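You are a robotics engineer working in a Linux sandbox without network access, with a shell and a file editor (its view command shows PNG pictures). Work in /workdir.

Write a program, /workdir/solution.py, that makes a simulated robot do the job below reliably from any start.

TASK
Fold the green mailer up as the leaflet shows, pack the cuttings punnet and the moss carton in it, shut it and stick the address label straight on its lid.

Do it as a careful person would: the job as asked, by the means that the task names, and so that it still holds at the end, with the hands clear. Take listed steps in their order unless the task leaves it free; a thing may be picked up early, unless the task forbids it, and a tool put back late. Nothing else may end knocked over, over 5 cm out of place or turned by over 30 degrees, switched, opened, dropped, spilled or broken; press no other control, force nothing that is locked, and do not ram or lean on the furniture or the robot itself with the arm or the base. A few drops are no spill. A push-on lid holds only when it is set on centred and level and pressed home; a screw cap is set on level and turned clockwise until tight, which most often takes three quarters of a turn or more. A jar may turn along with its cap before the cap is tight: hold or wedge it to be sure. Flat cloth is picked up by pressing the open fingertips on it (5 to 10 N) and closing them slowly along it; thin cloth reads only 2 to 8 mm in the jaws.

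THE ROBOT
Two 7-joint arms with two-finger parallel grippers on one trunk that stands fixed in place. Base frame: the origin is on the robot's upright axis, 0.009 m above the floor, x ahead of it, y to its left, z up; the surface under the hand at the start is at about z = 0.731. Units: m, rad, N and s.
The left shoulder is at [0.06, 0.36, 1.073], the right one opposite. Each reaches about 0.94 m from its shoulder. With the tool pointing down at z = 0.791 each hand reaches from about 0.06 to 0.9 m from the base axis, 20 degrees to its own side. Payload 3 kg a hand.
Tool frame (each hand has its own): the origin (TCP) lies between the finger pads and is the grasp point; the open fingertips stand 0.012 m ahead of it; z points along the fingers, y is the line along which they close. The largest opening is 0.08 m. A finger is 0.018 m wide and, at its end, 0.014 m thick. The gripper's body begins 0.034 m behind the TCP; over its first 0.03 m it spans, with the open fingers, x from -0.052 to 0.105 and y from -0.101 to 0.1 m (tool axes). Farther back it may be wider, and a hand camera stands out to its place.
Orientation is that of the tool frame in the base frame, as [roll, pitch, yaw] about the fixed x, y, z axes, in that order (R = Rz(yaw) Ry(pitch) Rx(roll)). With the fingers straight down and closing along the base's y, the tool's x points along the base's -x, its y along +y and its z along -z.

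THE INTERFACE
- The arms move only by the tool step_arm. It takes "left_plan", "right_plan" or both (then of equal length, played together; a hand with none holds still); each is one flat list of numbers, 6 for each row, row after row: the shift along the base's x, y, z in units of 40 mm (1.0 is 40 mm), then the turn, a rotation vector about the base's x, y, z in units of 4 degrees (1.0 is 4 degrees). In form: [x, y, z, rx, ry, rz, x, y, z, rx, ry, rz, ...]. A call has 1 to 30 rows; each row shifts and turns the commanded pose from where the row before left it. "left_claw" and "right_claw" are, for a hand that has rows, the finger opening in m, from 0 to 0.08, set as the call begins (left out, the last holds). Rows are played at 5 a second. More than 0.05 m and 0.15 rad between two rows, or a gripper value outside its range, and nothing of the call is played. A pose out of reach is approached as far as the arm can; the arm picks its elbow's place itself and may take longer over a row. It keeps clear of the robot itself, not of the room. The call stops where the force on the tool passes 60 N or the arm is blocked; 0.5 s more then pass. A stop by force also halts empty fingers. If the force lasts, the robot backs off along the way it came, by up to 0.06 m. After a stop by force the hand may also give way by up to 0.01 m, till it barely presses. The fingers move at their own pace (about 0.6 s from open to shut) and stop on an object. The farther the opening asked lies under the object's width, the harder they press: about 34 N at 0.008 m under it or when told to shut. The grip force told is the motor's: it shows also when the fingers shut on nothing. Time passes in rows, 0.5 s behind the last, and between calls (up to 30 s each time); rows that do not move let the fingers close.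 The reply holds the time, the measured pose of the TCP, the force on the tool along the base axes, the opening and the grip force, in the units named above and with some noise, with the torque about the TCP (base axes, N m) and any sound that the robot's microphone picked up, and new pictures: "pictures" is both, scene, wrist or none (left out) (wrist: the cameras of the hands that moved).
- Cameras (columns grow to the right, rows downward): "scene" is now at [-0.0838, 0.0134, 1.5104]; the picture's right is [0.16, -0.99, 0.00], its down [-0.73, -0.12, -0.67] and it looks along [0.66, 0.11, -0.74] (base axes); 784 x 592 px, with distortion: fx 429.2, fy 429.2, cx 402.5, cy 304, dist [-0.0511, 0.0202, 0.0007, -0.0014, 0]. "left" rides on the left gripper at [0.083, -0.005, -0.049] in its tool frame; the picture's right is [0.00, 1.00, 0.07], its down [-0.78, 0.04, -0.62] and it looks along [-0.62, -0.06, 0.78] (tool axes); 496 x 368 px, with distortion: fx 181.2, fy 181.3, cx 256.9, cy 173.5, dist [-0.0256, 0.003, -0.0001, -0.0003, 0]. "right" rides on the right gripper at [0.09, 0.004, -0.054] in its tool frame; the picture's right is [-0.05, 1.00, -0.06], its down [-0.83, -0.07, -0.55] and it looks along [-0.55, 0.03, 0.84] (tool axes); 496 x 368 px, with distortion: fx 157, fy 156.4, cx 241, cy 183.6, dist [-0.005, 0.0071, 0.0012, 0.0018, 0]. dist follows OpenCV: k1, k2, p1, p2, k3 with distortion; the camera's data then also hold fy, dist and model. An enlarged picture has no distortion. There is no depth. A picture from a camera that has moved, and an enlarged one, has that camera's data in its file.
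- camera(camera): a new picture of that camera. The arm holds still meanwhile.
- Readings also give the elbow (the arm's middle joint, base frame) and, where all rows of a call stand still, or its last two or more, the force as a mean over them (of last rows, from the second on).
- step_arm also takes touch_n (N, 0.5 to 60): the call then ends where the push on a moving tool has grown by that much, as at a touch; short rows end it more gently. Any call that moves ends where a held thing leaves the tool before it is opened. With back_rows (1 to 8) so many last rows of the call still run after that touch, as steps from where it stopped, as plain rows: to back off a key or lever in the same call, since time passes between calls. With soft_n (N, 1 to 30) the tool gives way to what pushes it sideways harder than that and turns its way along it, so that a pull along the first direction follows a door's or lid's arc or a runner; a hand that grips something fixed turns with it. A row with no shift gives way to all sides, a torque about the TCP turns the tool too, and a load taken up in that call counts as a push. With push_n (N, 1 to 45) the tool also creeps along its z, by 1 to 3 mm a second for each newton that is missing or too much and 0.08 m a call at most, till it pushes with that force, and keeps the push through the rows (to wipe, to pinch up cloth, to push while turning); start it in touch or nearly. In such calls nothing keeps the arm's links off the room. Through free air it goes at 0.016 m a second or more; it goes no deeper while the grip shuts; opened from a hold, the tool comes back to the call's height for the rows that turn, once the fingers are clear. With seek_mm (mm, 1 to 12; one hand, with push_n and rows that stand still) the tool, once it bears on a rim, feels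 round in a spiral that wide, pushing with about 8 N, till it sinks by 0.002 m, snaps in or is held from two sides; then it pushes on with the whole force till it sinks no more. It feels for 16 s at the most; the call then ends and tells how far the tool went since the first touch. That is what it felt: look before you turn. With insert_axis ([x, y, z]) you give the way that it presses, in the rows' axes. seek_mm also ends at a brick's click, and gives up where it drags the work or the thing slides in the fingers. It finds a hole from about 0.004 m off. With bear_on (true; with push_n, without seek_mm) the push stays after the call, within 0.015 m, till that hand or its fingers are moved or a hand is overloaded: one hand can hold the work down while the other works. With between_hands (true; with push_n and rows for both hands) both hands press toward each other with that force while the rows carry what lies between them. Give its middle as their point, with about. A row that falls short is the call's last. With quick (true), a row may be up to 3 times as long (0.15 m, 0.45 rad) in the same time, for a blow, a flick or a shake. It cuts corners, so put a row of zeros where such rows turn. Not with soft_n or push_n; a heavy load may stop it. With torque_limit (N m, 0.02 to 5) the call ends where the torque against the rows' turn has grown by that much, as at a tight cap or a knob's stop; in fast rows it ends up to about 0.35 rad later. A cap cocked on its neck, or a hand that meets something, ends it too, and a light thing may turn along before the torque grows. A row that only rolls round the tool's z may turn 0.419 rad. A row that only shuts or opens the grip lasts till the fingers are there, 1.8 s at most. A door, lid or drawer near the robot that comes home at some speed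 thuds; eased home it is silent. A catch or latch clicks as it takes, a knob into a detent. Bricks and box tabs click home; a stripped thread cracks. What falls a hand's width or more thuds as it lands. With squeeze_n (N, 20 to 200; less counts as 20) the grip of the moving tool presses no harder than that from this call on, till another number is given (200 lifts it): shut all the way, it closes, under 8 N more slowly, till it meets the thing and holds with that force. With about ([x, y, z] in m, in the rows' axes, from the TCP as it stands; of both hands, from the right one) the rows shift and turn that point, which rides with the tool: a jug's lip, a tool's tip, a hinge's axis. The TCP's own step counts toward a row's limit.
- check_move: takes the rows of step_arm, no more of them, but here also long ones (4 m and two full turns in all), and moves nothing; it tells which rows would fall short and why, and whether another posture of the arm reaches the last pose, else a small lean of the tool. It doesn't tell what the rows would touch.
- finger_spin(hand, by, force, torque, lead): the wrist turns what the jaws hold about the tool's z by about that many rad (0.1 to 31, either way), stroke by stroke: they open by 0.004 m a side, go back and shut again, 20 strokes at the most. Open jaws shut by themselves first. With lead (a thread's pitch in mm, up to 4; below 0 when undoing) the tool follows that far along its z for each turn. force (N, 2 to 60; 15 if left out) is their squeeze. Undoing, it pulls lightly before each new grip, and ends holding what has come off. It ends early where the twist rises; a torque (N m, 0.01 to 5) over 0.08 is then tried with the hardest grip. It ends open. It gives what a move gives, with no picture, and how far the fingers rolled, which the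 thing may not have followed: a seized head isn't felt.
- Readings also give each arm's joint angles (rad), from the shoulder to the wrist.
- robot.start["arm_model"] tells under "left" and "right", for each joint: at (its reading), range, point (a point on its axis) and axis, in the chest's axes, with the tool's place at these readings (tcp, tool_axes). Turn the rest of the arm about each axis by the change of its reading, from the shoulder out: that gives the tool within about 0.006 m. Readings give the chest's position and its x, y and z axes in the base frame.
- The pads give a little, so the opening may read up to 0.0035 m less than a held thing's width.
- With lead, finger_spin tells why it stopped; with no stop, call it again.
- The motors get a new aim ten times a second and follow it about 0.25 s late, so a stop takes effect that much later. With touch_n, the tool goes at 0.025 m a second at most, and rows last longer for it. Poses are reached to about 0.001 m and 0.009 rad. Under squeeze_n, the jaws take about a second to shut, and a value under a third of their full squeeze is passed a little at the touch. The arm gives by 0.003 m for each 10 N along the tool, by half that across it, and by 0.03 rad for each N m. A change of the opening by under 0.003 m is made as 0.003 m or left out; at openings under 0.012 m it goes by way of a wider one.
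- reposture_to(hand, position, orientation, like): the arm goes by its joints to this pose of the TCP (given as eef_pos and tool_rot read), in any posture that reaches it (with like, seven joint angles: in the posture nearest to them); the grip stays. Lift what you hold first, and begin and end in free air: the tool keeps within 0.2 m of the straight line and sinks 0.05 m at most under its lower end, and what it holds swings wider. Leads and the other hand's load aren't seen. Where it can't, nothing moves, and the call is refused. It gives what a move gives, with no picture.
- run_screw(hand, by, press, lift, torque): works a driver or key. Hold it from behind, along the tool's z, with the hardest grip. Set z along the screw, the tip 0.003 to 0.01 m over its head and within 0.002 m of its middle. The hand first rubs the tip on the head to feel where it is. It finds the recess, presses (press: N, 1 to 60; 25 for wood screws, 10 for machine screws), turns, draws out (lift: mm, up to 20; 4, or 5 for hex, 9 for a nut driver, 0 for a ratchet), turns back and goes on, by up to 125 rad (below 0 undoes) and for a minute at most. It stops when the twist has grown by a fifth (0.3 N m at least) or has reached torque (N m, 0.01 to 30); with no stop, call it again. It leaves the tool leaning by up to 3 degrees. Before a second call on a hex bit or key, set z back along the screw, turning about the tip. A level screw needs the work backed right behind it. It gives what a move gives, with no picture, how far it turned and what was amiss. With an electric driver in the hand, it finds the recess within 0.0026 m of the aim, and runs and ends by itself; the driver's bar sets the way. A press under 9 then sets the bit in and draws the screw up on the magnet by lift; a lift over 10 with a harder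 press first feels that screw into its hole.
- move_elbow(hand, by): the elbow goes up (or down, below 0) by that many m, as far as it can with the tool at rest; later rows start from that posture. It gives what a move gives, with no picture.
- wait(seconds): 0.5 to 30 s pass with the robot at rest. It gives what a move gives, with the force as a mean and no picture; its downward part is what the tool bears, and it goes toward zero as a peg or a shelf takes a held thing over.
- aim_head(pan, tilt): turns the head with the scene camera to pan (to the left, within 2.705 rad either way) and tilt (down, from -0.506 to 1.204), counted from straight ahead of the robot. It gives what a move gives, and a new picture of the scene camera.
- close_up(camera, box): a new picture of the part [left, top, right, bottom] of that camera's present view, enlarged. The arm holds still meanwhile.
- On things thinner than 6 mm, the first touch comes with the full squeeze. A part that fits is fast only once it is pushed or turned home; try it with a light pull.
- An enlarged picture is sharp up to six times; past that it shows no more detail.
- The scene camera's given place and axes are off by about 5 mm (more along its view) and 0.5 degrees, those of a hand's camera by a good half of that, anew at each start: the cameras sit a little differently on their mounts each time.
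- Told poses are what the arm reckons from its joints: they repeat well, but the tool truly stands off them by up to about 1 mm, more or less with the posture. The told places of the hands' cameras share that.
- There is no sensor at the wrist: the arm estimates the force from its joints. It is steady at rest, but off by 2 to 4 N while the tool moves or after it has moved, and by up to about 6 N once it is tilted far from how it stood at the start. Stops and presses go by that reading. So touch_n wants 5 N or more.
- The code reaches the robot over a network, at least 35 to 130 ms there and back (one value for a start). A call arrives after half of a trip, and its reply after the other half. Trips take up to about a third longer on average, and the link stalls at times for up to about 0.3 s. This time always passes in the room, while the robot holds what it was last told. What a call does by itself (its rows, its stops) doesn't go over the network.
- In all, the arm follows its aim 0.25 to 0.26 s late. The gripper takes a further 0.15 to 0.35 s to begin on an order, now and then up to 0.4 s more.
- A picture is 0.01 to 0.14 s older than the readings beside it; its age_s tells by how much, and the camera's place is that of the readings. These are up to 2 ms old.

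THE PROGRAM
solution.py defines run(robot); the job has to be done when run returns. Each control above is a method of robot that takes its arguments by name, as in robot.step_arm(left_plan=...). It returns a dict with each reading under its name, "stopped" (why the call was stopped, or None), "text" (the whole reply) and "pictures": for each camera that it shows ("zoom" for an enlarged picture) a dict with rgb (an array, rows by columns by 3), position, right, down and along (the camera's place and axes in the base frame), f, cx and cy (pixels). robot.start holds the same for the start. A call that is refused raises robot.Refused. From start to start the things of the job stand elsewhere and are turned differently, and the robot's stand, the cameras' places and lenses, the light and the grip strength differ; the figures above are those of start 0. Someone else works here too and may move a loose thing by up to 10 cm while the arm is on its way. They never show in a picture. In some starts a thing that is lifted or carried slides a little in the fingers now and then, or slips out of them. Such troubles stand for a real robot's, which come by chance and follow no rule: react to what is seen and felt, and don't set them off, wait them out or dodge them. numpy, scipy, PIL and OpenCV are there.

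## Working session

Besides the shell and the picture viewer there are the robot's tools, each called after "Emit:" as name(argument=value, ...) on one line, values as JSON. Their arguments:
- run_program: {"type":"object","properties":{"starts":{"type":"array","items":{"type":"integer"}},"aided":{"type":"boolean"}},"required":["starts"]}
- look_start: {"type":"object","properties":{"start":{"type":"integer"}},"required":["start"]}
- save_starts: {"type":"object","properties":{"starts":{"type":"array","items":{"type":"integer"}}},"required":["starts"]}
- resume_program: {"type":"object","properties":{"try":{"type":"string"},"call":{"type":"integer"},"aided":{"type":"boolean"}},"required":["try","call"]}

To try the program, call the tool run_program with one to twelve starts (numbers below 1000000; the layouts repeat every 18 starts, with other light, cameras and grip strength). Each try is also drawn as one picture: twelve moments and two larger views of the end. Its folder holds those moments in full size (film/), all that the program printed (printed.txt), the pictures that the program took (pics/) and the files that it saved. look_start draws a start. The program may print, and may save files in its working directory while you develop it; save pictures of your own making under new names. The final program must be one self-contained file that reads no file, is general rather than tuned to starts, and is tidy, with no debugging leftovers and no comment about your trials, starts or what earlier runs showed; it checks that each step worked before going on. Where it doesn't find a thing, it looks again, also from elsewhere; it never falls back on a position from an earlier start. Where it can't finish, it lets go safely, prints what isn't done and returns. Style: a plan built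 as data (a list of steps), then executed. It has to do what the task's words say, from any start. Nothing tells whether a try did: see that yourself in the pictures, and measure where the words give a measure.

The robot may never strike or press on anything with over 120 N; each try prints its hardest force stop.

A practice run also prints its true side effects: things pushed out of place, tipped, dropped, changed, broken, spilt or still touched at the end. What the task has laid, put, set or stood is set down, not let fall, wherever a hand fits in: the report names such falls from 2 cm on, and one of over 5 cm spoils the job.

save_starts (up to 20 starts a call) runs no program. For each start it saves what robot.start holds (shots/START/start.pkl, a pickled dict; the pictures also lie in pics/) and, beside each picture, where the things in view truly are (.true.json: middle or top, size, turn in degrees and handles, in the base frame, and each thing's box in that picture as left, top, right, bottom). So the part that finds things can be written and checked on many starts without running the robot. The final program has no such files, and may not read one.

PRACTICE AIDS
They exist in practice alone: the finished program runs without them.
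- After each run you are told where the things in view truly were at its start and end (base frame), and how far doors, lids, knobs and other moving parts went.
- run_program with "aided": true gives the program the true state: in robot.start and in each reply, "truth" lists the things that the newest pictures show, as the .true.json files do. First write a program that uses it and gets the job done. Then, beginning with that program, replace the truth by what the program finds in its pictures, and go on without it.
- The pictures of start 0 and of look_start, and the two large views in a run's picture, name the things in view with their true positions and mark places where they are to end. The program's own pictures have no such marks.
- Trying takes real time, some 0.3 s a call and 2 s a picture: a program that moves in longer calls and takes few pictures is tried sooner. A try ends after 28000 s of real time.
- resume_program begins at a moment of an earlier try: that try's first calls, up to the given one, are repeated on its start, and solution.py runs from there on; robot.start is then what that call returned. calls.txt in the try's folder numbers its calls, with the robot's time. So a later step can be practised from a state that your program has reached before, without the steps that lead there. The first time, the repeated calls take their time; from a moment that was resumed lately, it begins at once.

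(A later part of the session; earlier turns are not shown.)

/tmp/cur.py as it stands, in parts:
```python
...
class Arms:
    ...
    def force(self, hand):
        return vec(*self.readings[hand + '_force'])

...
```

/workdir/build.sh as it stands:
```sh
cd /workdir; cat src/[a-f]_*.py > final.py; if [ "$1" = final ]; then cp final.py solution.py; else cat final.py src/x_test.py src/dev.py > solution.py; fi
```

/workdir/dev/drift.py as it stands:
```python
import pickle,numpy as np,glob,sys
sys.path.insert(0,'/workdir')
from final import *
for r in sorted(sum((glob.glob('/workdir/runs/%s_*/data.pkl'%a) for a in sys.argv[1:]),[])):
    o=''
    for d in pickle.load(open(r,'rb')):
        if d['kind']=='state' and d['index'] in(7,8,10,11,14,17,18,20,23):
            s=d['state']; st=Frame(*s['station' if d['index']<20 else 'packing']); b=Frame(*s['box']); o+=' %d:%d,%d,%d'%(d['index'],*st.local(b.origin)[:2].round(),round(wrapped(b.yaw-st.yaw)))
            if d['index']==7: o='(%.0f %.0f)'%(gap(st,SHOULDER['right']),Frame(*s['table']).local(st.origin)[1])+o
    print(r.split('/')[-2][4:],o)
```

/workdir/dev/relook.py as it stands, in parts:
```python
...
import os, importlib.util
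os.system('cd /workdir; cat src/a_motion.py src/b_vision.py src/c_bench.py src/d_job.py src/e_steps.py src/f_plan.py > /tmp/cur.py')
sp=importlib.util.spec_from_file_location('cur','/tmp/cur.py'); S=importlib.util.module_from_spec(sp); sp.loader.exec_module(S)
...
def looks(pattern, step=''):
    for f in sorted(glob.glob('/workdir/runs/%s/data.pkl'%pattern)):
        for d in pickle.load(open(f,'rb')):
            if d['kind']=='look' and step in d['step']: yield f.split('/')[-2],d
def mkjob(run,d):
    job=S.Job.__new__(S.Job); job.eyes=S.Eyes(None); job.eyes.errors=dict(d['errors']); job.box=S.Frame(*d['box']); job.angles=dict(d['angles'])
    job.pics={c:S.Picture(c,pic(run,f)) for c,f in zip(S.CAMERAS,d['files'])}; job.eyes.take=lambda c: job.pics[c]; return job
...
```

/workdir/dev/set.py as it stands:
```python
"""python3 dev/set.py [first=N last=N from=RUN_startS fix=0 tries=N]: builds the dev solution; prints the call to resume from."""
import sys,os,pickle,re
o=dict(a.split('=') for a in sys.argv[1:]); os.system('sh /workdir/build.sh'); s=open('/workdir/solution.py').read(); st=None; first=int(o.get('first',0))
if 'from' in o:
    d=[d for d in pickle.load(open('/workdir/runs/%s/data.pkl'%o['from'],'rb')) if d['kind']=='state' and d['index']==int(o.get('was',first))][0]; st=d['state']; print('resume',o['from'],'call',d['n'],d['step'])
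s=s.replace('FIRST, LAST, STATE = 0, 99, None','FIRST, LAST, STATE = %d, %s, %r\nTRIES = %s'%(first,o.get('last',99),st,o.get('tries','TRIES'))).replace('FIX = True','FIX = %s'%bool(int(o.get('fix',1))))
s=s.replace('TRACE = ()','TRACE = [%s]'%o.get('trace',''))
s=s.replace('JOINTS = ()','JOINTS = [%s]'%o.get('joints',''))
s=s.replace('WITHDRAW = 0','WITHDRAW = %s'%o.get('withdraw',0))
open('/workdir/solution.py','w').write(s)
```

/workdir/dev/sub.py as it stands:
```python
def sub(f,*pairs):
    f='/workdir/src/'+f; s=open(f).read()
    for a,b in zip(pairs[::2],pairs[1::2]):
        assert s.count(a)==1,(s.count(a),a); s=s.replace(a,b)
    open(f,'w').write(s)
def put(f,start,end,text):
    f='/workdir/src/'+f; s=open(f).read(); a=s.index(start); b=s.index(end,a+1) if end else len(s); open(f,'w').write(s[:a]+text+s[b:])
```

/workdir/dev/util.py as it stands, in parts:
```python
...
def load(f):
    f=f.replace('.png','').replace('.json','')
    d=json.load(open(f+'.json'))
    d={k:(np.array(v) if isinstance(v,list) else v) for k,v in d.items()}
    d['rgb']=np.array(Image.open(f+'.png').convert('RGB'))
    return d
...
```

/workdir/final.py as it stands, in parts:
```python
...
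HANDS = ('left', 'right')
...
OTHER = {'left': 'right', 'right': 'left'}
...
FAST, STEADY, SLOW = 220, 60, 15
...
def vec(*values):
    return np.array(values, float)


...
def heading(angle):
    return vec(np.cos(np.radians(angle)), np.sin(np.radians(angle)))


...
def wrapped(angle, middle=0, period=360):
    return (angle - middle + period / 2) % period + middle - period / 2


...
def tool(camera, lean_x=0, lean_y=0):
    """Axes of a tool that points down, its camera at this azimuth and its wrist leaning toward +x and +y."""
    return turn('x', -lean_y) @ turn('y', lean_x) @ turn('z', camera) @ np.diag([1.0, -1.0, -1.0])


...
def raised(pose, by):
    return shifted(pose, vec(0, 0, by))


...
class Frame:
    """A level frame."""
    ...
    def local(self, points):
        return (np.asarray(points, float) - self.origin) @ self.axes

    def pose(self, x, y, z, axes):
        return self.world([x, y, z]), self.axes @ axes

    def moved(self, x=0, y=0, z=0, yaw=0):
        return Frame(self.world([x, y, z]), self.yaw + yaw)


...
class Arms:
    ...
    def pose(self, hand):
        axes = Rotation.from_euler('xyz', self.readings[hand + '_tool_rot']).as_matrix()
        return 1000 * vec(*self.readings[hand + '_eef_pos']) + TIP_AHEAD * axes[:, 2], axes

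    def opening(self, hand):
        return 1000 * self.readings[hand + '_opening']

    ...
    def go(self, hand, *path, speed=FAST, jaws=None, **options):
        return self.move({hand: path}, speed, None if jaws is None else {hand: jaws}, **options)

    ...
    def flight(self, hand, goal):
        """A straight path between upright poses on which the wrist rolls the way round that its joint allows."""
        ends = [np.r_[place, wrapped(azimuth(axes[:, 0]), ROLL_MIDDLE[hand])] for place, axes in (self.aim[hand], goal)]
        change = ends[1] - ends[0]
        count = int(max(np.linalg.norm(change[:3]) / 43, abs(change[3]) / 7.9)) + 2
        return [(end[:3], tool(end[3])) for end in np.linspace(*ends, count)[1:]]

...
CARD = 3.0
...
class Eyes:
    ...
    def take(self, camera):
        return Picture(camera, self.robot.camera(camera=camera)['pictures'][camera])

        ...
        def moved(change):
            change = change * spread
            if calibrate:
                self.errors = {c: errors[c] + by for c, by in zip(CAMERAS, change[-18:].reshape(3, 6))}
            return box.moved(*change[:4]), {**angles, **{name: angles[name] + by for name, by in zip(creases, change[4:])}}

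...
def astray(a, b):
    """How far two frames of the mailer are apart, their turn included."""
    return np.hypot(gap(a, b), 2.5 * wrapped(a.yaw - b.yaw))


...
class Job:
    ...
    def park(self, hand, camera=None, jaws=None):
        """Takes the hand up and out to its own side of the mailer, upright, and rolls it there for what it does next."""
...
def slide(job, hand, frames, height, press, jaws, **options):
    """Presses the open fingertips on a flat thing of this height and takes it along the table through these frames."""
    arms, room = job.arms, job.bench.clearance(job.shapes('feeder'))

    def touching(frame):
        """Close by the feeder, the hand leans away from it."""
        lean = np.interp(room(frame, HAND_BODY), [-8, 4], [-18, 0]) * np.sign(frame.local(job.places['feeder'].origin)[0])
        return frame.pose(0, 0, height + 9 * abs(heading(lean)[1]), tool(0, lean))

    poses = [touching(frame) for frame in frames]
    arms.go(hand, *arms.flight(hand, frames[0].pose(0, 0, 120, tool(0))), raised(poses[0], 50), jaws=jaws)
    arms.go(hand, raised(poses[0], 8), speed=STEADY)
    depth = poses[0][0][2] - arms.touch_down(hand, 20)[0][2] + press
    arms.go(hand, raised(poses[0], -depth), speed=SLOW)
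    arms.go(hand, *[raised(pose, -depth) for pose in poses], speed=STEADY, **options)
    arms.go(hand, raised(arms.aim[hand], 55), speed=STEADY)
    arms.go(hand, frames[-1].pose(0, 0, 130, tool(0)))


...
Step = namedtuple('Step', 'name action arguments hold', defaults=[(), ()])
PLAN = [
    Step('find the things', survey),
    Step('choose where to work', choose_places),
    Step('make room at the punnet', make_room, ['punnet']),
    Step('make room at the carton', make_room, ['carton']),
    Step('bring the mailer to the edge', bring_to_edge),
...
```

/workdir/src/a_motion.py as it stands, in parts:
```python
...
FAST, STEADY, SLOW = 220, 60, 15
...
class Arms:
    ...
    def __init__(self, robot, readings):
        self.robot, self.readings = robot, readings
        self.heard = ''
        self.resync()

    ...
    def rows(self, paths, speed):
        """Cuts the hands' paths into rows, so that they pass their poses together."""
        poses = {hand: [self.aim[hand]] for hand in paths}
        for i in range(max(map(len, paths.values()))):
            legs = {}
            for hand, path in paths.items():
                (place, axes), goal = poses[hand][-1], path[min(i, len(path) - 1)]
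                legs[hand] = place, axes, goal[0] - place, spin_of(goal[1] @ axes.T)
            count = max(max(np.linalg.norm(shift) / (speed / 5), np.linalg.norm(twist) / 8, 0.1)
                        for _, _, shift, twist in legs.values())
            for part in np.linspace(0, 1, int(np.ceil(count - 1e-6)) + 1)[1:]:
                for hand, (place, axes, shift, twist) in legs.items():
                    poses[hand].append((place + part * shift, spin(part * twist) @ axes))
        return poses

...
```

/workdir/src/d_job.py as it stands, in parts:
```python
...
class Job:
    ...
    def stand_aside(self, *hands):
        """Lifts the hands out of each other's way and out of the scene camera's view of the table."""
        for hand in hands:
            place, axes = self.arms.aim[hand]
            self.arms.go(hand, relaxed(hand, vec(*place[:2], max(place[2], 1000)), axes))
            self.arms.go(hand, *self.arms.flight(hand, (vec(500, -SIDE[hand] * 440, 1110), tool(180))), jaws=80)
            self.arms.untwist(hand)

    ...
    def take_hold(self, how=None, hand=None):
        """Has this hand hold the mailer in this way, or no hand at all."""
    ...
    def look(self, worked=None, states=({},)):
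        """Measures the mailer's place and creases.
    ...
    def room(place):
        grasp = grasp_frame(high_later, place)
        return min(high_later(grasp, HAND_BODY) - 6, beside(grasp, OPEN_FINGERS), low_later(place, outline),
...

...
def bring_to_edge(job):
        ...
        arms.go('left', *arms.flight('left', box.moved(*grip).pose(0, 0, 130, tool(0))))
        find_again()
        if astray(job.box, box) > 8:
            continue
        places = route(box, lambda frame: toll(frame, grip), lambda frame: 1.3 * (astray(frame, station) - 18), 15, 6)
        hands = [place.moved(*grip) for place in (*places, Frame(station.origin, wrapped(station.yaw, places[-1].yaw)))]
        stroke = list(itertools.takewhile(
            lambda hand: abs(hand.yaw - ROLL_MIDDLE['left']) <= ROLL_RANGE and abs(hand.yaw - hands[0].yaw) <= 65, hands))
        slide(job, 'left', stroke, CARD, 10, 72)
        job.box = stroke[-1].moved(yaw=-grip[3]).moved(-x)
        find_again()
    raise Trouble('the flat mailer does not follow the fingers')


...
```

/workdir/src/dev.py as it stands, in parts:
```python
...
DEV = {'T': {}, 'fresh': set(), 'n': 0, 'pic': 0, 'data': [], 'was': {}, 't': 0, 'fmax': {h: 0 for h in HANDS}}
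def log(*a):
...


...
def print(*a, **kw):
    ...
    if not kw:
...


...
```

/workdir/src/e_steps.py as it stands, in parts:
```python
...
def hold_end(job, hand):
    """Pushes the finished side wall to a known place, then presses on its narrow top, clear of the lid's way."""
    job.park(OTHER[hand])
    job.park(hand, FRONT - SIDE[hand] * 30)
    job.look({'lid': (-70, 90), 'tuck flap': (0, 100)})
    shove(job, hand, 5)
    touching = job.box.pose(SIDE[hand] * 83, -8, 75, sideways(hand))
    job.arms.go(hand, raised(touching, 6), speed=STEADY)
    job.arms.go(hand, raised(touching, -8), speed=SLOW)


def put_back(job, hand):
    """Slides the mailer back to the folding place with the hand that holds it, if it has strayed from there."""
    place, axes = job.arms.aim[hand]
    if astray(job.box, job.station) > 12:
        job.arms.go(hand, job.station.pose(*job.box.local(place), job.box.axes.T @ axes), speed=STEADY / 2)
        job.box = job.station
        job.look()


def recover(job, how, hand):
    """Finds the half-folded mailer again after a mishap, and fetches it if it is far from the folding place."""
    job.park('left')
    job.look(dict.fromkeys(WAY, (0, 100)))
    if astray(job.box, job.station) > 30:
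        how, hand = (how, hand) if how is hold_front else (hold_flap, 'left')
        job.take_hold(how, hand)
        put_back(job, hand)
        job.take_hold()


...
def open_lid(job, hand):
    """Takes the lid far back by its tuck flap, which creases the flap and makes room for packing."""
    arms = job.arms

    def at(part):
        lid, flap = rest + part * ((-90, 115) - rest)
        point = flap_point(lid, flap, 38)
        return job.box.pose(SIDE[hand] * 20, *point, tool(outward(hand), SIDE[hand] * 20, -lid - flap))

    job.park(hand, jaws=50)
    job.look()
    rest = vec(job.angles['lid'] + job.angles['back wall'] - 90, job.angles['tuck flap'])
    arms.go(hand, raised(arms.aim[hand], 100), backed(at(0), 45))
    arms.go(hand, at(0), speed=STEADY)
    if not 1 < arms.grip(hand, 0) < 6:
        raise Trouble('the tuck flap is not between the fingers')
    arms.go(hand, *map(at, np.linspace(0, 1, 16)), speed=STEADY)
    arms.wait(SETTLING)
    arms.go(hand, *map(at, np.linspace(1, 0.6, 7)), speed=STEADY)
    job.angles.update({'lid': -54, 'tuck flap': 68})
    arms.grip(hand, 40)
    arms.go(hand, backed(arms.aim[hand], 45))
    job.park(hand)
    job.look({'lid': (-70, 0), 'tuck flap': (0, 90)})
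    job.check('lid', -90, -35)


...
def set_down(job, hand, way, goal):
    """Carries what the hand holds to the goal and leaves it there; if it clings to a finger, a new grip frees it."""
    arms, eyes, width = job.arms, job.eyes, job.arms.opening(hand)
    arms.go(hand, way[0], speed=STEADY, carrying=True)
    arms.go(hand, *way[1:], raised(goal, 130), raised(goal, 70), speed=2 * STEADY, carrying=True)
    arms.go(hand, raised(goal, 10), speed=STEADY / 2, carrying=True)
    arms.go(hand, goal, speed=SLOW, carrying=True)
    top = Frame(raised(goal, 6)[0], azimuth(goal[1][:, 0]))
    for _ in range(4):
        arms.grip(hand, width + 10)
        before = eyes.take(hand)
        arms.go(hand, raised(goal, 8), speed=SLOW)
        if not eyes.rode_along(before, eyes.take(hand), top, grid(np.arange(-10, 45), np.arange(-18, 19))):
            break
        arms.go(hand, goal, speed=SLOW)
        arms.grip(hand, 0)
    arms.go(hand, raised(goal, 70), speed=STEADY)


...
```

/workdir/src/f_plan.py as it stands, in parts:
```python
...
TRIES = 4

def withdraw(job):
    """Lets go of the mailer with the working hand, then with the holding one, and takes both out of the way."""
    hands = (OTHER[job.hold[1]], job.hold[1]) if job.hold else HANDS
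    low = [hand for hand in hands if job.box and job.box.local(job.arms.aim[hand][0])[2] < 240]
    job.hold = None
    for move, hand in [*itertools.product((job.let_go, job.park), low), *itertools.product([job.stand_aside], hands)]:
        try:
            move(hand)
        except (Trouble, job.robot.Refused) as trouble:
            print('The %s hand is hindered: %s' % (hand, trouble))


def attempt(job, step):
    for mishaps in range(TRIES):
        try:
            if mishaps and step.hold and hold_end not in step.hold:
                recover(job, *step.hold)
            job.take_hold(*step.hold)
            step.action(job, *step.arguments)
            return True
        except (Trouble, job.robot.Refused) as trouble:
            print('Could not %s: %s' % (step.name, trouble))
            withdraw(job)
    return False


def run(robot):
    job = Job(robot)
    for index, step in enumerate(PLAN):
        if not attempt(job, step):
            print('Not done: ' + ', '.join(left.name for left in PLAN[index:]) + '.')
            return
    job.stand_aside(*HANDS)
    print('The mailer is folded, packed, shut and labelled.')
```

```bash
cd /workdir/dev && python3 - <<'E'
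from sub import *
sub('d_job.py', "stroke, CARD, 10, 72)", "stroke, CARD, 6, 72)",
"    for _ in range(4):\n        if room(job.places[name]) >= 0:", "    for _ in range(7):\n        if room(job.places[name]) >= 0:")
put('e_steps.py', 'def put_back(job, hand):', 'def recover(', '''def put_back(job, hand):
    """Slides the mailer back to the folding place under an eased hold, and gives up the hold if the fingers have slipped."""
    now = job.arms.aim[hand]
    if astray(job.box, job.station) > 12:
        goal = job.station.pose(*job.box.local(now[0]), job.box.axes.T @ now[1])
        job.arms.go(hand, raised(now, 6), raised(goal, 6), speed=STEADY / 2)
        job.arms.go(hand, goal, speed=SLOW)
        job.box = job.station
        job.look()
        if astray(job.box, job.station) > 10:
            job.take_hold()


''')
put('f_plan.py', 'def withdraw(job):', 'def attempt(', '''def withdraw(job):
    """Lets go of the mailer with the working hand, then with the holding one, and takes both out of the way.

    Only at the folding place is there known to be room beside the mailer; elsewhere the hands go straight up.
    """
    hands = (OTHER[job.hold[1]], job.hold[1]) if job.hold else HANDS
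    low = [hand for hand in hands if job.box and job.box.local(job.arms.aim[hand][0])[2] < 240]
    moves = [job.let_go, job.park] if job.station and astray(job.box, job.station) < 160 > 4 * abs(0) else [job.let_go]
    job.hold = None
    for move, hand in [*itertools.product(moves, low), *itertools.product([job.stand_aside], hands)]:
        try:
            move(hand)
        except (Trouble, job.robot.Refused) as trouble:
            print('The %s hand is hindered: %s' % (hand, trouble))


''')
E
cat > /tmp/t1.py <<'E'
import sys; sys.path.insert(0,'/workdir/dev')
from relook import *
from multiprocessing import Pool
L=[(r,d) for p in ('046*','047*','053*','055*') for r,d in looks(p) if d['worked'] and d['worked'].get('lid')==(-70,90)]
def one(a):
    run,d=a; out=[]; T=d['T']; creased=T['tuck flap']['now']>30
    for w in ([{'lid':(-70,90),'tuck flap':(0,100)},{'lid':(-70,90)},{'lid':(-70,90),'tuck flap':(50,100)}] if creased else [{'lid':(-70,90),'tuck flap':(0,100)},{'lid':(-70,90)},None]):
        job=mkjob(run,d)
        if not creased: job.angles.update({'tuck flap':0,'lid':0})
        try: job.look(w)
        except S.Trouble: pass
        out+=[job.angles[k]-T[k]['now'] for k in ('lid','tuck flap')]
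    return [creased,T['lid']['now'],T['tuck flap']['now']]+out
R=np.array(Pool(2).map(one,[l for l in L if l[1]['T']['tuck flap']['now']>-10]))
np.set_printoptions(precision=0,suppress=True,linewidth=150)
for c in (0,1):
    r=R[R[:,0]==c][:,1:]; print(c,len(r)); print(r.min(0)); print(r.mean(0)); print(r.max(0))
E
OPENBLAS_NUM_THREADS=1 timeout 550 python3 /tmp/t1.py
```

```text
0 31
[ -1.  -0. -10.  -3.  -5.  -3.   0.  -2.]
[-1.  1.  1.  2.  2. -1.  2. -1.]
[-0.  1.  3. 33.  5.  2.  3.  1.]
1 27
[-55.  66.  -1.  -1.  -1.  -1.  -1.  -1.]
[-51.  67.   1.   0.   1.  -0.   1.   0.]
[ 6. 68.  4.  1.  4.  1.  4.  1.]
```

```bash
cd /workdir/dev && python3 - <<'E'
from sub import *
put('f_plan.py', 'def withdraw(job):', 'def run(', '''def withdraw(job):
    """Lets go of the mailer with the working hand, then with the holding one, and takes both out of the way.

    Before the folding has begun they go straight up, since the room beside the mailer is not known then.
    """
    hands = (OTHER[job.hold[1]], job.hold[1]) if job.hold else HANDS
    low = [hand for hand in hands if job.box and job.box.local(job.arms.aim[hand][0])[2] < 240]
    moves = [job.let_go, job.park] if job.hold or job.angles['front wall'] > 20 else [job.let_go]
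    job.hold = None
    for move, hand in [*itertools.product(moves, low), *itertools.product([job.stand_aside], hands)]:
        try:
            move(hand)
        except (Trouble, job.robot.Refused) as trouble:
            print('The %s hand is hindered: %s' % (hand, trouble))


def attempt(job, step):
    """Does the step. After a mishap the hands withdraw and begin it again, more slowly."""
    job.arms.pace = 1
    for mishaps in range(TRIES):
        try:
            if mishaps and step.hold and hold_end not in step.hold:
                recover(job, *step.hold)
            job.take_hold(*step.hold)
            step.action(job, *step.arguments)
            return True
        except (Trouble, job.robot.Refused) as trouble:
            print('Could not %s: %s' % (step.name, trouble))
            job.arms.pace = 0.35
            withdraw(job)
    return False


''')
sub('a_motion.py', "        self.heard = ''\n", "        self.heard, self.pace = '', 1\n",
"        poses = {hand: [self.aim[hand]] for hand in paths}\n", "        poses = {hand: [self.aim[hand]] for hand in paths}\n        row_length, row_turn = min(speed, FAST * self.pace) / 5, 8 * self.pace\n",
"np.linalg.norm(shift) / (speed / 5), np.linalg.norm(twist) / 8, 0.1)", "np.linalg.norm(shift) / row_length, np.linalg.norm(twist) / row_turn, 0.1)")
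sub('e_steps.py', "    job.look({'lid': (-70, 90), 'tuck flap': (0, 100)})", "    job.look({'lid': (-70, 90)})",
"    job.park(hand, jaws=50)\n", "    job.park(hand, jaws=80)\n")
E
cd /workdir
DRIFT=14,3 sh dev/dryall.sh 9,10,4,7,16 | sed 's/ L/\nL/g' | grep :; python3 dev/set.py fix=0
```

```text
L9 pack punnet: feeder(11,body)
L10 roll left wall in: near(0.001,side-/side+)
L4 make room at carton: feeder(4,block)
L16 make room at punnet: feeder(8,cam) stick label on: near(0.008,wrist/body) 
```

Emit:
run_program(starts=[117,10], aided=true)

```text
start 117: the program ran to its end; ended at 1095 s after 642 calls; force stops 1, the hardest at 60 N; side effects: none; picture: runs/056_start117/film.png
truly, at the start (base frame, m): green mailer middle [0.603, 0.159, 0.744], turned 151.0 degrees; cuttings punnet middle [0.427, -0.384, 0.753], turned 6.0 degrees; green mailer inside top [0.601, 0.156, 0.745], turned 151.0 degrees; moss carton middle [0.389, -0.173, 0.75], turned 57.0 degrees; address label middle [0.472, -0.237, 0.818], turned -121.0 degrees; label feeder middle [0.51, -0.26, 0.78], turned -121.0 degrees; mailer leaflet middle [0.698, -0.364, 0.884], turned -94.0 degrees; green mailer front wall middle [0.643, 0.232, 0.744], turned to 0.0 degrees (shut 90.0, open 0.0); green mailer left outer wall middle [0.708, 0.101, 0.744], turned to -0.0 degrees (shut 90.0, open 0.0); green mailer back wall middle [0.562, 0.087, 0.744], turned to -0.0 degrees (shut 90.0, open 0.0); green mailer left front ear middle [0.736, 0.178, 0.744], turned to -0.0 degrees (shut 90.0, open 0.0); green mailer left back ear middle [0.657, 0.036, 0.744], turned to 0.0 degrees (shut 90.0, open 0.0); green mailer left wall top middle [0.738, 0.084, 0.744], turned to -0.0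 degrees (shut 90.0, open 0.0); green mailer right outer wall middle [0.498, 0.217, 0.744], turned to -0.0 degrees (shut 90.0, open 0.0); green mailer right front ear middle [0.548, 0.283, 0.744], turned to -0.0 degrees (shut 90.0, open 0.0); green mailer tuck flap middle [0.485, -0.053, 0.744], turned to -0.0 degrees (shut 90.0, open 0.0)
truly, at the end (base frame, m): green mailer middle [0.428, 0.133, 0.744], turned -96.0 degrees; address label middle [0.427, 0.114, 0.806], turned -96.0 degrees; corner post middle [0.546, -0.58, 0.808], turned -94.0 degrees; mailer leaflet middle [0.698, -0.364, 0.884], turned -94.0 degrees; clear pane middle [0.448, -0.567, 0.797], turned -66.0 degrees; clear pane middle [0.419, -0.58, 0.797], turned -66.0 degrees; corner post middle [0.544, -0.616, 0.808], turned -94.0 degrees; clear pane middle [0.383, -0.596, 0.797], turned -66.0 degrees; corner post middle [0.541, -0.652, 0.808], turned -94.0 degrees; label feeder middle [0.51, -0.26, 0.78], turned -121.0 degrees; green mailer left wall top middle [0.438, 0.217, 0.807], turned to 94.8 degrees (shut 90.0, open 0.0); clear pane middle [0.35, -0.611, 0.797], turned -66.0 degrees; corner post middle [0.539, -0.687, 0.808], turned -94.0 degrees; pane holder middle [0.401, -0.588, 0.754], turned -66.0 degrees; green mailer left outer wall middle [0.438, 0.221, 0.776], turned to 89.6 degrees (shut 90.0, open 0.0); post holder middle [0.543, -0.634, 0.755], turned -94.0 degrees
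truly, parts that move: green mailer front wall turns from 90 (shut) to 0 (open) degrees: 0 at the start, 0 to 144.4 on the way, 89.2 at the end; green mailer left outer wall turns from 90 (shut) to 0 (open) degrees: -0 at the start, -2 to 90.4 on the way, 89.6 at the end; green mailer back wall turns from 90 (shut) to 0 (open) degrees: -0 at the start, -0 to 146.5 on the way, 91.1 at the end; green mailer left front ear turns from 90 (shut) to 0 (open) degrees: -0 at the start, -17.8 to 152.3 on the way, 89.4 at the end; green mailer left back ear turns from 90 (shut) to 0 (open) degrees: 0 at the start, -23.7 to 152.8 on the way, 89.5 at the end; green mailer left wall top turns from 90 (shut) to 0 (open) degrees: -0 at the start, -0.4 to 98.6 on the way, 94.8 at the end; green mailer right outer wall turns from 90 (shut) to 0 (open) degrees: -0 at the start, -2 to 90.5 on the way, 89.6 at the end; green mailer right front ear turns from 90 (shut) to 0 (open) degrees: -0 at the start, -17.8 to 153.8 on the way, 89.4 at the end
Could not bring the mailer to the edge: stopped in row 17 (left hand): the force on the tool passed its limit at 60 N (the readings are from after the stop); the commanded pose is now the measured one
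The mailer is folded, packed, shut and labelled.

start 10: the program ran to its end; ended at 937 s after 567 calls; force stops 0; side effects: none; picture: runs/056_start10/film.png
truly, at the start (base frame, m): green mailer middle [0.5, 0.23, 0.735], turned -94.0 degrees; cuttings punnet middle [0.517, -0.144, 0.745], turned -30.0 degrees; green mailer inside top [0.504, 0.23, 0.737], turned -94.0 degrees; moss carton middle [0.69, -0.217, 0.742], turned 16.0 degrees; address label middle [0.58, -0.035, 0.809], turned -79.0 degrees; green mailer left outer wall middle [0.508, 0.35, 0.735], turned to -0.0 degrees (shut 90.0, open 0.0); green mailer left wall top middle [0.51, 0.385, 0.735], turned to -0.0 degrees (shut 90.0, open 0.0); green mailer left back ear middle [0.588, 0.332, 0.735], turned to 0.0 degrees (shut 90.0, open 0.0); green mailer left inner wall middle [0.512, 0.418, 0.735], turned to -0.0 degrees (shut 90.0, open 0.0); green mailer left front ear middle [0.425, 0.343, 0.735], turned to -0.0 degrees (shut 90.0, open 0.0); green mailer back wall middle [0.583, 0.225, 0.735], turned to -0.0 degrees (shut 90.0, open 0.0); green mailer left lid wing middle [0.67, 0.319, 0.735], turned to 0.0 degrees (shut 90.0, open 0.0); green mailer front wall middle [0.417, 0.235, 0.735], turned to 0.0 degrees (shut 90.0, open 0.0); green mailer lid middle [0.664, 0.219, 0.735], turned to -0.0 degrees (shut 90.0, open 0.0); light switch rocker middle [0.798, 0.425, 1.187], turned to 7.0 degrees (shut -7.0, open 7.0); label feeder middle [0.624, -0.026, 0.771], turned -79.0 degrees
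truly, at the end (base frame, m): green mailer middle [0.469, 0.195, 0.735], turned -84.0 degrees; address label middle [0.471, 0.175, 0.798], turned -84.0 degrees; light switch rocker middle [0.798, 0.425, 1.187], turned to 7.0 degrees (shut -7.0, open 7.0); clear pane middle [0.539, -0.453, 0.788], turned -62.0 degrees; clear pane middle [0.571, -0.437, 0.788], turned -62.0 degrees; clear pane middle [0.605, -0.418, 0.788], turned -62.0 degrees; clear pane middle [0.633, -0.403, 0.788], turned -62.0 degrees; green mailer left wall top middle [0.46, 0.28, 0.798], turned to 94.8 degrees (shut 90.0, open 0.0); pane holder middle [0.588, -0.427, 0.746], turned -62.0 degrees; green mailer left outer wall middle [0.459, 0.283, 0.767], turned to 89.6 degrees (shut 90.0, open 0.0); green mailer left lid wing middle [0.463, 0.269, 0.773], turned to 97.8 degrees (shut 90.0, open 0.0); green mailer left inner wall middle [0.46, 0.276, 0.767], turned to 84.6 degrees (shut 90.0, open 0.0); green mailer left front ear middle [0.431, 0.277, 0.766], turned to 89.4 degrees (shut 90.0, open 0.0); green mailer lid middle [0.469, 0.195, 0.796], turned to 91.5 degrees (shut 90.0, open 0.0); corner post middle [0.753, -0.364, 0.799], turned -67.0 degrees; corner post middle [0.767, -0.397, 0.799], turned -67.0 degrees
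truly, parts that move: green mailer left outer wall turns from 90 (shut) to 0 (open) degrees: -0 at the start, -2 to 90.4 on the way, 89.6 at the end; green mailer left wall top turns from 90 (shut) to 0 (open) degrees: -0 at the start, -0.5 to 99.5 on the way, 94.8 at the end; green mailer left back ear turns from 90 (shut) to 0 (open) degrees: 0 at the start, -23.2 to 152.8 on the way, 89.5 at the end; green mailer left inner wall turns from 90 (shut) to 0 (open) degrees: -0 at the start, -0 to 109.8 on the way, 84.6 at the end; green mailer left front ear turns from 90 (shut) to 0 (open) degrees: -0 at the start, -11.5 to 154.5 on the way, 89.4 at the end; green mailer back wall turns from 90 (shut) to 0 (open) degrees: -0 at the start, -0 to 146.5 on the way, 91.1 at the end; green mailer left lid wing turns from 90 (shut) to 0 (open) degrees: 0 at the start, 0 to 164 on the way, 97.8 at the end; green mailer front wall turns from 90 (shut) to 0 (open) degrees: 0 at the start, 0 to 142 on the way, 89.2 at the end
The mailer is folded, packed, shut and labelled.
```

```bash
cd /workdir; grep -A24 "STEP 4" runs/056_start117/log.txt | cut -c1-70 | tr '\n' ';'; python3 dev/drift.py 056; cat > /tmp/poses.py <<'E'
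import pickle,sys,numpy as np
sys.path.insert(0,'/workdir')
from final import *
D=pickle.load(open('/workdir/runs/%s/data.pkl'%sys.argv[1],'rb'))
s=[d for d in D if d['kind']=='state'][-1]['state']; T=Frame(*s['table'])
for d in D:
    if d['kind']=='look' and 'bring' in d['step']:
        t=d['T']['green mailer']; b=Frame(1000*vec(*t['centre']),t['yaw']); e=Frame(*d['box'])
        if astray(b,e)>3: print(d['n'],'expected',T.local(e.origin)[:2].round(),round(wrapped(e.yaw)),'is',T.local(b.origin)[:2].round(),t['yaw'])
E
python3 /tmp/poses.py 056_start117; cp src/d_job.py /tmp/d_job_056.py; cd dev; python3 - <<'E'
from sub import *
sub('d_job.py', "stroke, CARD, 6, 72)", "stroke, CARD, 4, 72, push_n=12)",
"    arms.go(hand, raised(arms.aim[hand], 55), speed=STEADY)\n", "    arms.go(hand, raised(arms.aim[hand], 55), speed=STEADY)\n    arms.aim[hand] = arms.pose(hand)\n")
E
cd ..; python3 dev/set.py fix=0 first=4 last=4 from=056_start117
```

```text
31 49s STEP 4 bring the mailer to the edge | before: 2 11;37 56s   look 011 0.89 d=-0.2,-0.1,0.0 ;47 70s   look 014 0.86 d=0.2,-0.1,0.4 ;51 75s   look 017 0.87 d=-0.4,-0.3,0.3 ;56 85s   > stopped in row 17 (left hand): the force on the tool passed;56 85s !! Could not bring the mailer to the edge: stopped in row 17 (l;67 106s   look 020 0.86 d=0.0,-0.7,0.5 ;73 122s   look 023 0.88 d=0.4,-0.3,0.4 ;84 140s   look 026 0.16 d=-8.9,2.8,-30.5 FAILED;89 157s   find mailer 029_scene True [-0. -1.] 0;94 170s   look 030 0.86 d=0.5,-0.2,0.4 ;104 185s   look 033 0.86 d=0.1,-0.5,-0.1 ;108 191s   look 036 0.87 d=0.1,-0.2,-0.2 ;118 204s   look 039 0.86 d=0.7,-0.1,-0.2 ;122 206s   look 042 0.87 d=0.8,-0.1,-0.2 ;132 218s   look 045 0.86 d=0.3,0.4,-0.3 ;136 220s   look 048 0.87 d=0.2,0.5,-0.3 ;146 231s   look 051 0.85 d=0.3,-0.2,0.2 ;150 233s   look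 054 0.85 d=0.4,-0.2,0.2 ;160 245s   look 057 0.85 d=0.1,0.2,-0.2 ;160 245s STEP 5 tune the cameras | before: 26 5;179 273s   calib 0.92 (array([ 0.2, -0.2,  0.7]), 0.2);179 273s STEP 6 crease the front and back walls | before: 3 3;189 287s   look 067 0.80 d=0.1,-0.8,-0.3 ;197 302s   look 070 0.70 d=0.2,-0.5,0.2 fw=31 ;start10 (720 76) 7:1,12,3 8:0,5,-1 10:-1,8,1 11:-1,8,1 14:-2,8,0 17:-3,8,0 18:-3,8,0 20:-10,7,0 23:-8,8,0
start117 (634 80) 7:1,2,-1 8:1,2,-1 10:0,4,0 11:0,4,0 14:0,3,0 17:0,8,-1 18:0,8,-1 20:4,8,-1 23:8,7,-1
47 expected [186. 177.] -149 is [176. 202.] 179.0
67 expected [176. 201.] 179 is [175. 170.] -167.0
84 expected [192. 112.] -108 is [184. 117.] -138.0
104 expected [200.  80.] -95 is [198.  91.] -113.0
118 expected [200.  80.] -95 is [202.  81.] -104.0
132 expected [200.  80.] -95 is [201.  78.] -100.0
146 expected [200.  80.] -95 is [201.  77.] -98.0
160 expected [200.  80.] -95 is [200.  79.] -97.0
resume 056_start117 call 31 bring the mailer to the edge
```

Emit:
resume_program(try="056_start117", call=31, aided=true)

```text
start 117: the program ran to its end; ended at 313 s after 191 calls; force stops 1, the hardest at 60 N; side effects: none; picture: runs/057_start117/film.png
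truly, at the start (base frame, m): green mailer middle [0.603, 0.159, 0.744], turned 151.0 degrees; cuttings punnet middle [0.427, -0.384, 0.753], turned 6.0 degrees; green mailer inside top [0.601, 0.156, 0.745], turned 151.0 degrees; moss carton middle [0.389, -0.173, 0.75], turned 57.0 degrees; address label middle [0.472, -0.237, 0.818], turned -121.0 degrees; label feeder middle [0.51, -0.26, 0.78], turned -121.0 degrees; mailer leaflet middle [0.698, -0.364, 0.884], turned -94.0 degrees; green mailer front wall middle [0.643, 0.232, 0.744], turned to 0.0 degrees (shut 90.0, open 0.0); green mailer left outer wall middle [0.708, 0.101, 0.744], turned to -0.0 degrees (shut 90.0, open 0.0); green mailer back wall middle [0.562, 0.087, 0.744], turned to -0.0 degrees (shut 90.0, open 0.0); green mailer left front ear middle [0.736, 0.178, 0.744], turned to -0.0 degrees (shut 90.0, open 0.0); green mailer left back ear middle [0.657, 0.036, 0.744], turned to 0.0 degrees (shut 90.0, open 0.0); green mailer left wall top middle [0.738, 0.084, 0.744], turned to -0.0 degrees (shut 90.0, open 0.0); green mailer right outer wall middle [0.498, 0.217, 0.744], turned to -0.0 degrees (shut 90.0, open 0.0); green mailer right front ear middle [0.548, 0.283, 0.744], turned to -0.0 degrees (shut 90.0, open 0.0); green mailer tuck flap middle [0.485, -0.053, 0.744], turned to -0.0 degrees (shut 90.0, open 0.0)
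truly, at the end (base frame, m): green mailer middle [0.41, 0.166, 0.744], turned -97.0 degrees; cuttings punnet middle [0.427, -0.384, 0.753], turned 6.0 degrees; green mailer inside top [0.414, 0.165, 0.745], turned -97.0 degrees; moss carton middle [0.358, -0.165, 0.75], turned 81.0 degrees; address label middle [0.472, -0.237, 0.818], turned -121.0 degrees; corner post middle [0.546, -0.58, 0.808], turned -94.0 degrees; mailer leaflet middle [0.698, -0.364, 0.884], turned -94.0 degrees; clear pane middle [0.448, -0.567, 0.797], turned -66.0 degrees; clear pane middle [0.419, -0.58, 0.797], turned -66.0 degrees; corner post middle [0.544, -0.616, 0.808], turned -94.0 degrees; clear pane middle [0.383, -0.596, 0.797], turned -66.0 degrees; corner post middle [0.541, -0.652, 0.808], turned -94.0 degrees; label feeder middle [0.51, -0.26, 0.78], turned -121.0 degrees; green mailer left inner wall middle [0.434, 0.353, 0.744], turned to 0.0 degrees (shut 90.0, open 0.0); clear pane middle [0.35, -0.611, 0.797], turned -66.0 degrees; green mailer left wall top middle [0.43, 0.319, 0.744], turned to 0.2 degrees (shut 90.0, open 0.0)
truly, parts that move: green mailer front wall turns from 90 (shut) to 0 (open) degrees: 0 at the start, 0 to 0 on the way, 0 at the end; green mailer left outer wall turns from 90 (shut) to 0 (open) degrees: -0 at the start, -0 to -0 on the way, -0 at the end; green mailer back wall turns from 90 (shut) to 0 (open) degrees: -0 at the start, -0 to -0 on the way, -0 at the end; green mailer left front ear turns from 90 (shut) to 0 (open) degrees: -0 at the start, -0 to 0.1 on the way, 0 at the end; green mailer left back ear turns from 90 (shut) to 0 (open) degrees: 0 at the start, 0 to 0.1 on the way, 0.1 at the end; green mailer left wall top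 turns from 90 (shut) to 0 (open) degrees: -0 at the start, -0 to 0.2 on the way, 0.2 at the end; green mailer right outer wall turns from 90 (shut) to 0 (open) degrees: -0 at the start, -0 to -0 on the way, -0 at the end; green mailer right front ear turns from 90 (shut) to 0 (open) degrees: -0 at the start, -0 to -0 on the way, 0 at the end
Could not bring the mailer to the edge: stopped in row 15 (left hand): the force on the tool passed its limit at 60 N (the readings are from after the stop); the commanded pose is now the measured one
The mailer is folded, packed, shut and labelled.
```

```bash
cd /workdir; python3 /tmp/poses.py 057_start117 | head -4; cp /tmp/d_job_056.py src/d_job.py; cat > src/x_test.py <<'E'


def trial(job):
    arms = job.arms
    job.stand_aside('right')
    way = 1
    for x, press, speed, lean, roll in ((120, 6, 60, 0, 0), (120, 6, 60, 0, 0), (120, 6, 20, 0, 0), (120, 6, 20, 0, 0), (120, 3, 60, 0, 0), (120, 3, 20, 0, 0),
                                  (120, 6, 60, 24, 0), (120, 6, 60, 24, 0), (120, 6, 20, 24, 0), (120, 6, 20, -24, 0), (185, 6, 60, 0, 0), (185, 6, 20, 0, 0)):
        box = job.box
        at = lambda a, z: box.moved(yaw=a).pose(x, 0, CARD + z + 9 * abs(heading(lean)[1]), tool(roll, lean))
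        arms.go('left', *arms.flight('left', box.pose(x, 0, 120, tool(roll))), at(0, 40), jaws=72)
        arms.go('left', at(0, 5), speed=STEADY); f0 = arms.force('left')
        arms.go('left', at(0, -press), speed=SLOW); f1 = arms.force('left')
        try:
            arms.go('left', *[at(way * a, -press) for a in range(0, 41, 4)], speed=speed); note = ''
        except Trouble as t:
            note = str(t)[:18]
        f2 = arms.force('left'); m = np.round(arms.readings['left_moment'], 2); g = arms.opening('left')
        arms.go('left', raised(arms.aim['left'], 40), speed=STEADY)
        arms.go('left', box.moved(yaw=way * 40).pose(x, 0, 120, tool(roll)))
        job.eyes.take('scene'); t = DEV['T']['green mailer']
        job.box = Frame([*1000 * vec(*t['centre'][:2]), box.origin[2]], t['yaw'])
        log('T', x, press, speed, lean, way, 'turned', round(wrapped(job.box.yaw - box.yaw)), box.local(job.box.origin)[:2].round(), ((f1 - f0) @ box.axes).round(), ((f2 - f0) @ job.box.axes).round(), m, round(g), note)
        way = -way


PLAN[4] = Step('bring', trial)
E
python3 dev/set.py fix=0 first=4 last=4 tries=1 from=056_start117
```

```text
17 expected [186. 177.] -149 is [175. 205.] 176.0
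37 expected [176. 205.] 176 is [179. 186.] -173.0
54 expected [193. 112.] -113 is [192. 141.] -152.0
64 expected [192. 143.] -153 is [192. 141.] -152.0
resume 056_start117 call 31 bring the mailer to the edge
```

Emit:
resume_program(try="056_start117", call=31, aided=true)

```text
start 117: the program ran to its end; ended at 219 s after 98 calls; force stops 0; side effects: none; picture: runs/058_start117/film.png
truly, at the start (base frame, m): green mailer middle [0.603, 0.159, 0.744], turned 151.0 degrees; cuttings punnet middle [0.427, -0.384, 0.753], turned 6.0 degrees; green mailer inside top [0.601, 0.156, 0.745], turned 151.0 degrees; moss carton middle [0.389, -0.173, 0.75], turned 57.0 degrees; address label middle [0.472, -0.237, 0.818], turned -121.0 degrees; label feeder middle [0.51, -0.26, 0.78], turned -121.0 degrees; mailer leaflet middle [0.698, -0.364, 0.884], turned -94.0 degrees; green mailer front wall middle [0.643, 0.232, 0.744], turned to 0.0 degrees (shut 90.0, open 0.0); green mailer left outer wall middle [0.708, 0.101, 0.744], turned to -0.0 degrees (shut 90.0, open 0.0); green mailer back wall middle [0.562, 0.087, 0.744], turned to -0.0 degrees (shut 90.0, open 0.0); green mailer left front ear middle [0.736, 0.178, 0.744], turned to -0.0 degrees (shut 90.0, open 0.0); green mailer left back ear middle [0.657, 0.036, 0.744], turned to 0.0 degrees (shut 90.0, open 0.0); green mailer left wall top middle [0.738, 0.084, 0.744], turned to -0.0 degrees (shut 90.0, open 0.0); green mailer right outer wall middle [0.498, 0.217, 0.744], turned to -0.0 degrees (shut 90.0, open 0.0); green mailer right front ear middle [0.548, 0.283, 0.744], turned to -0.0 degrees (shut 90.0, open 0.0); green mailer tuck flap middle [0.485, -0.053, 0.744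], turned to -0.0 degrees (shut 90.0, open 0.0)
truly, at the end (base frame, m): green mailer middle [0.598, 0.15, 0.744], turned 138.0 degrees; cuttings punnet middle [0.427, -0.384, 0.753], turned 6.0 degrees; green mailer inside top [0.595, 0.147, 0.745], turned 138.0 degrees; moss carton middle [0.358, -0.165, 0.75], turned 81.0 degrees; address label middle [0.472, -0.237, 0.818], turned -121.0 degrees; corner post middle [0.546, -0.58, 0.808], turned -94.0 degrees; mailer leaflet middle [0.698, -0.364, 0.884], turned -94.0 degrees; clear pane middle [0.448, -0.567, 0.797], turned -66.0 degrees; clear pane middle [0.419, -0.58, 0.797], turned -66.0 degrees; corner post middle [0.544, -0.616, 0.808], turned -94.0 degrees; clear pane middle [0.383, -0.596, 0.797], turned -66.0 degrees; corner post middle [0.541, -0.652, 0.808], turned -94.0 degrees; label feeder middle [0.51, -0.26, 0.78], turned -121.0 degrees; clear pane middle [0.35, -0.611, 0.797], turned -66.0 degrees; corner post middle [0.539, -0.687, 0.808], turned -94.0 degrees; pane holder middle [0.401, -0.588, 0.754], turned -66.0 degrees
truly, parts that move: green mailer front wall turns from 90 (shut) to 0 (open) degrees: 0 at the start, 0 to 0.1 on the way, 0.1 at the end; green mailer left outer wall turns from 90 (shut) to 0 (open) degrees: -0 at the start, -0 to 0.1 on the way, 0 at the end; green mailer back wall turns from 90 (shut) to 0 (open) degrees: -0 at the start, -0 to -0 on the way, -0 at the end; green mailer left front ear turns from 90 (shut) to 0 (open) degrees: -0 at the start, -0 to -0 on the way, 0 at the end; green mailer left back ear turns from 90 (shut) to 0 (open) degrees: 0 at the start, 0 to 0 on the way, 0 at the end; green mailer left wall top turns from 90 (shut) to 0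 (open) degrees: -0 at the start, -0 to -0 on the way, -0 at the end; green mailer right outer wall turns from 90 (shut) to 0 (open) degrees: -0 at the start, -0 to -0 on the way, 0 at the end; green mailer right front ear turns from 90 (shut) to 0 (open) degrees: -0 at the start, -0 to 0.7 on the way, 0.7 at the end
The mailer is folded, packed, shut and labelled.
```

```bash
cd /workdir; cut -c1-160 runs/058_start117/log.txt
```

```text
1 50s STEP 4 bring | before: 0 0
10 65s T 120 6 60 0 1 turned 10 [ 1. -1.] [ 5.  1. 16.] [  4. -10.  18.] [-0.2  -0.04 -0.25] 71 
17 75s T 120 6 60 0 -1 turned -9 [ 0. -1.] [ 7. -4. 19.] [ 4.  5. 17.] [-0.1  -0.14  0.26] 72 
25 89s T 120 6 20 0 1 turned 25 [  6. -13.] [ 6.  0. 19.] [ 2. -7. 18.] [-0.14 -0.17 -0.29] 71 
33 104s T 120 6 20 0 -1 turned -29 [ 4. 10.] [ 5. -4. 19.] [ 4.  8. 20.] [-0.3  -0.12  0.46] 72 
40 114s T 120 3 60 0 1 turned 8 [-0.  4.] [ 4.  0. 12.] [ 3. -6. 13.] [-0.13  0.   -0.26] 71 
48 129s T 120 3 20 0 -1 turned -14 [2. 8.] [ 3.  1. 13.] [ 1.  3. 11.] [-0.13  0.04  0.19] 73 
55 140s T 120 6 60 24 1 turned 23 [ 1. -1.] [ 2.  1. 19.] [  4. -11.  22.] [-0.14 -0.1  -0.39] 72 
62 150s T 120 6 60 24 -1 turned -27 [-6. -3.] [ 0.  0. 22.] [ 7. 14. 26.] [-0.09 -0.12  0.16] 71 
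70 166s T 120 6 20 24 1 turned 39 [2. 1.] [ 3.  1. 23.] [  4. -13.  25.] [-0.42 -0.04 -0.45] 70 
78 181s T 120 6 20 -24 -1 turned -37 [-2.  1.] [ 8. -1. 24.] [ 1. 16. 25.] [-0.01 -0.02  0.41] 71 
85 192s T 185 6 60 0 1 turned 30 [-4. 11.] [ 5.  3. 28.] [ -1. -16.  25.] [ 0.91 -0.03 -0.1 ] 74 
93 208s T 185 6 20 0 -1 turned -32 [-3. -5.] [ 7. -0. 29.] [ 1. 13. 26.] [-0.64  0.58  0.32] 74 
98 219s !! The mailer is folded, packed, shut and labelled.
98 219s END
```

```bash
cd /workdir; python3 - <<'E'
import re
s=open('src/x_test.py').read()
a=s.index('    for x, press'); b=s.index('        box = job.box')
s=s[:a]+"    for x, press, speed, lean, roll in [(120, 6, v, l, 0) for v, l in ((25, 0), (12, 0), (25, -5), (25, -10), (25, -16), (15, -10)) for _ in 'ab']:\n"+s[b:]
s=s.replace("arms.go('left', *[at(way * a, -press) for a in range(0, 41, 4)], speed=speed); note = ''","note = arms.go('left', *[at(way * a, -press) for a in range(0, 41, 4)], speed=speed, touch_n=28)")
open('src/x_test.py','w').write(s)
E
python3 dev/set.py fix=0 first=4 last=4 tries=1 from=056_start117
```

```text
resume 056_start117 call 31 bring the mailer to the edge
```

Emit:
resume_program(try="056_start117", call=31, aided=true)

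```text
start 117: the program ran to its end; ended at 198 s after 92 calls; force stops 0; side effects: none; picture: runs/059_start117/film.png
truly, at the start (base frame, m): green mailer middle [0.603, 0.159, 0.744], turned 151.0 degrees; cuttings punnet middle [0.427, -0.384, 0.753], turned 6.0 degrees; green mailer inside top [0.601, 0.156, 0.745], turned 151.0 degrees; moss carton middle [0.389, -0.173, 0.75], turned 57.0 degrees; address label middle [0.472, -0.237, 0.818], turned -121.0 degrees; label feeder middle [0.51, -0.26, 0.78], turned -121.0 degrees; mailer leaflet middle [0.698, -0.364, 0.884], turned -94.0 degrees; green mailer front wall middle [0.643, 0.232, 0.744], turned to 0.0 degrees (shut 90.0, open 0.0); green mailer left outer wall middle [0.708, 0.101, 0.744], turned to -0.0 degrees (shut 90.0, open 0.0); green mailer back wall middle [0.562, 0.087, 0.744], turned to -0.0 degrees (shut 90.0, open 0.0); green mailer left front ear middle [0.736, 0.178, 0.744], turned to -0.0 degrees (shut 90.0, open 0.0); green mailer left back ear middle [0.657, 0.036, 0.744], turned to 0.0 degrees (shut 90.0, open 0.0); green mailer left wall top middle [0.738, 0.084, 0.744], turned to -0.0 degrees (shut 90.0, open 0.0); green mailer right outer wall middle [0.498, 0.217, 0.744], turned to -0.0 degrees (shut 90.0, open 0.0); green mailer right front ear middle [0.548, 0.283, 0.744], turned to -0.0 degrees (shut 90.0, open 0.0); green mailer tuck flap middle [0.485, -0.053, 0.744], turned to -0.0 degrees (shut 90.0, open 0.0)
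truly, at the end (base frame, m): green mailer middle [0.613, 0.148, 0.744], turned 159.0 degrees; cuttings punnet middle [0.427, -0.384, 0.753], turned 6.0 degrees; green mailer inside top [0.611, 0.144, 0.745], turned 159.0 degrees; moss carton middle [0.358, -0.165, 0.75], turned 81.0 degrees; address label middle [0.472, -0.237, 0.818], turned -121.0 degrees; corner post middle [0.546, -0.58, 0.808], turned -94.0 degrees; mailer leaflet middle [0.698, -0.364, 0.884], turned -94.0 degrees; clear pane middle [0.448, -0.567, 0.797], turned -66.0 degrees; clear pane middle [0.419, -0.58, 0.797], turned -66.0 degrees; corner post middle [0.544, -0.616, 0.808], turned -94.0 degrees; clear pane middle [0.383, -0.596, 0.797], turned -66.0 degrees; corner post middle [0.541, -0.652, 0.808], turned -94.0 degrees; label feeder middle [0.51, -0.26, 0.78], turned -121.0 degrees; clear pane middle [0.35, -0.611, 0.797], turned -66.0 degrees; corner post middle [0.539, -0.687, 0.808], turned -94.0 degrees; pane holder middle [0.401, -0.588, 0.754], turned -66.0 degrees
truly, parts that move: green mailer front wall turns from 90 (shut) to 0 (open) degrees: 0 at the start, 0 to 0 on the way, 0 at the end; green mailer left outer wall turns from 90 (shut) to 0 (open) degrees: -0 at the start, -0 to -0 on the way, 0 at the end; green mailer back wall turns from 90 (shut) to 0 (open) degrees: -0 at the start, -0 to -0 on the way, -0 at the end; green mailer left front ear turns from 90 (shut) to 0 (open) degrees: -0 at the start, -0 to -0 on the way, 0 at the end; green mailer left back ear turns from 90 (shut) to 0 (open) degrees: 0 at the start, 0 to 0 on the way, 0 at the end; green mailer left wall top turns from 90 (shut) to 0 (open) degrees: -0 at the start, -0 to -0 on the way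, -0 at the end; green mailer right outer wall turns from 90 (shut) to 0 (open) degrees: -0 at the start, -0 to -0 on the way, -0 at the end; green mailer right front ear turns from 90 (shut) to 0 (open) degrees: -0 at the start, -0 to 0.6 on the way, -0 at the end
The mailer is folded, packed, shut and labelled.
```

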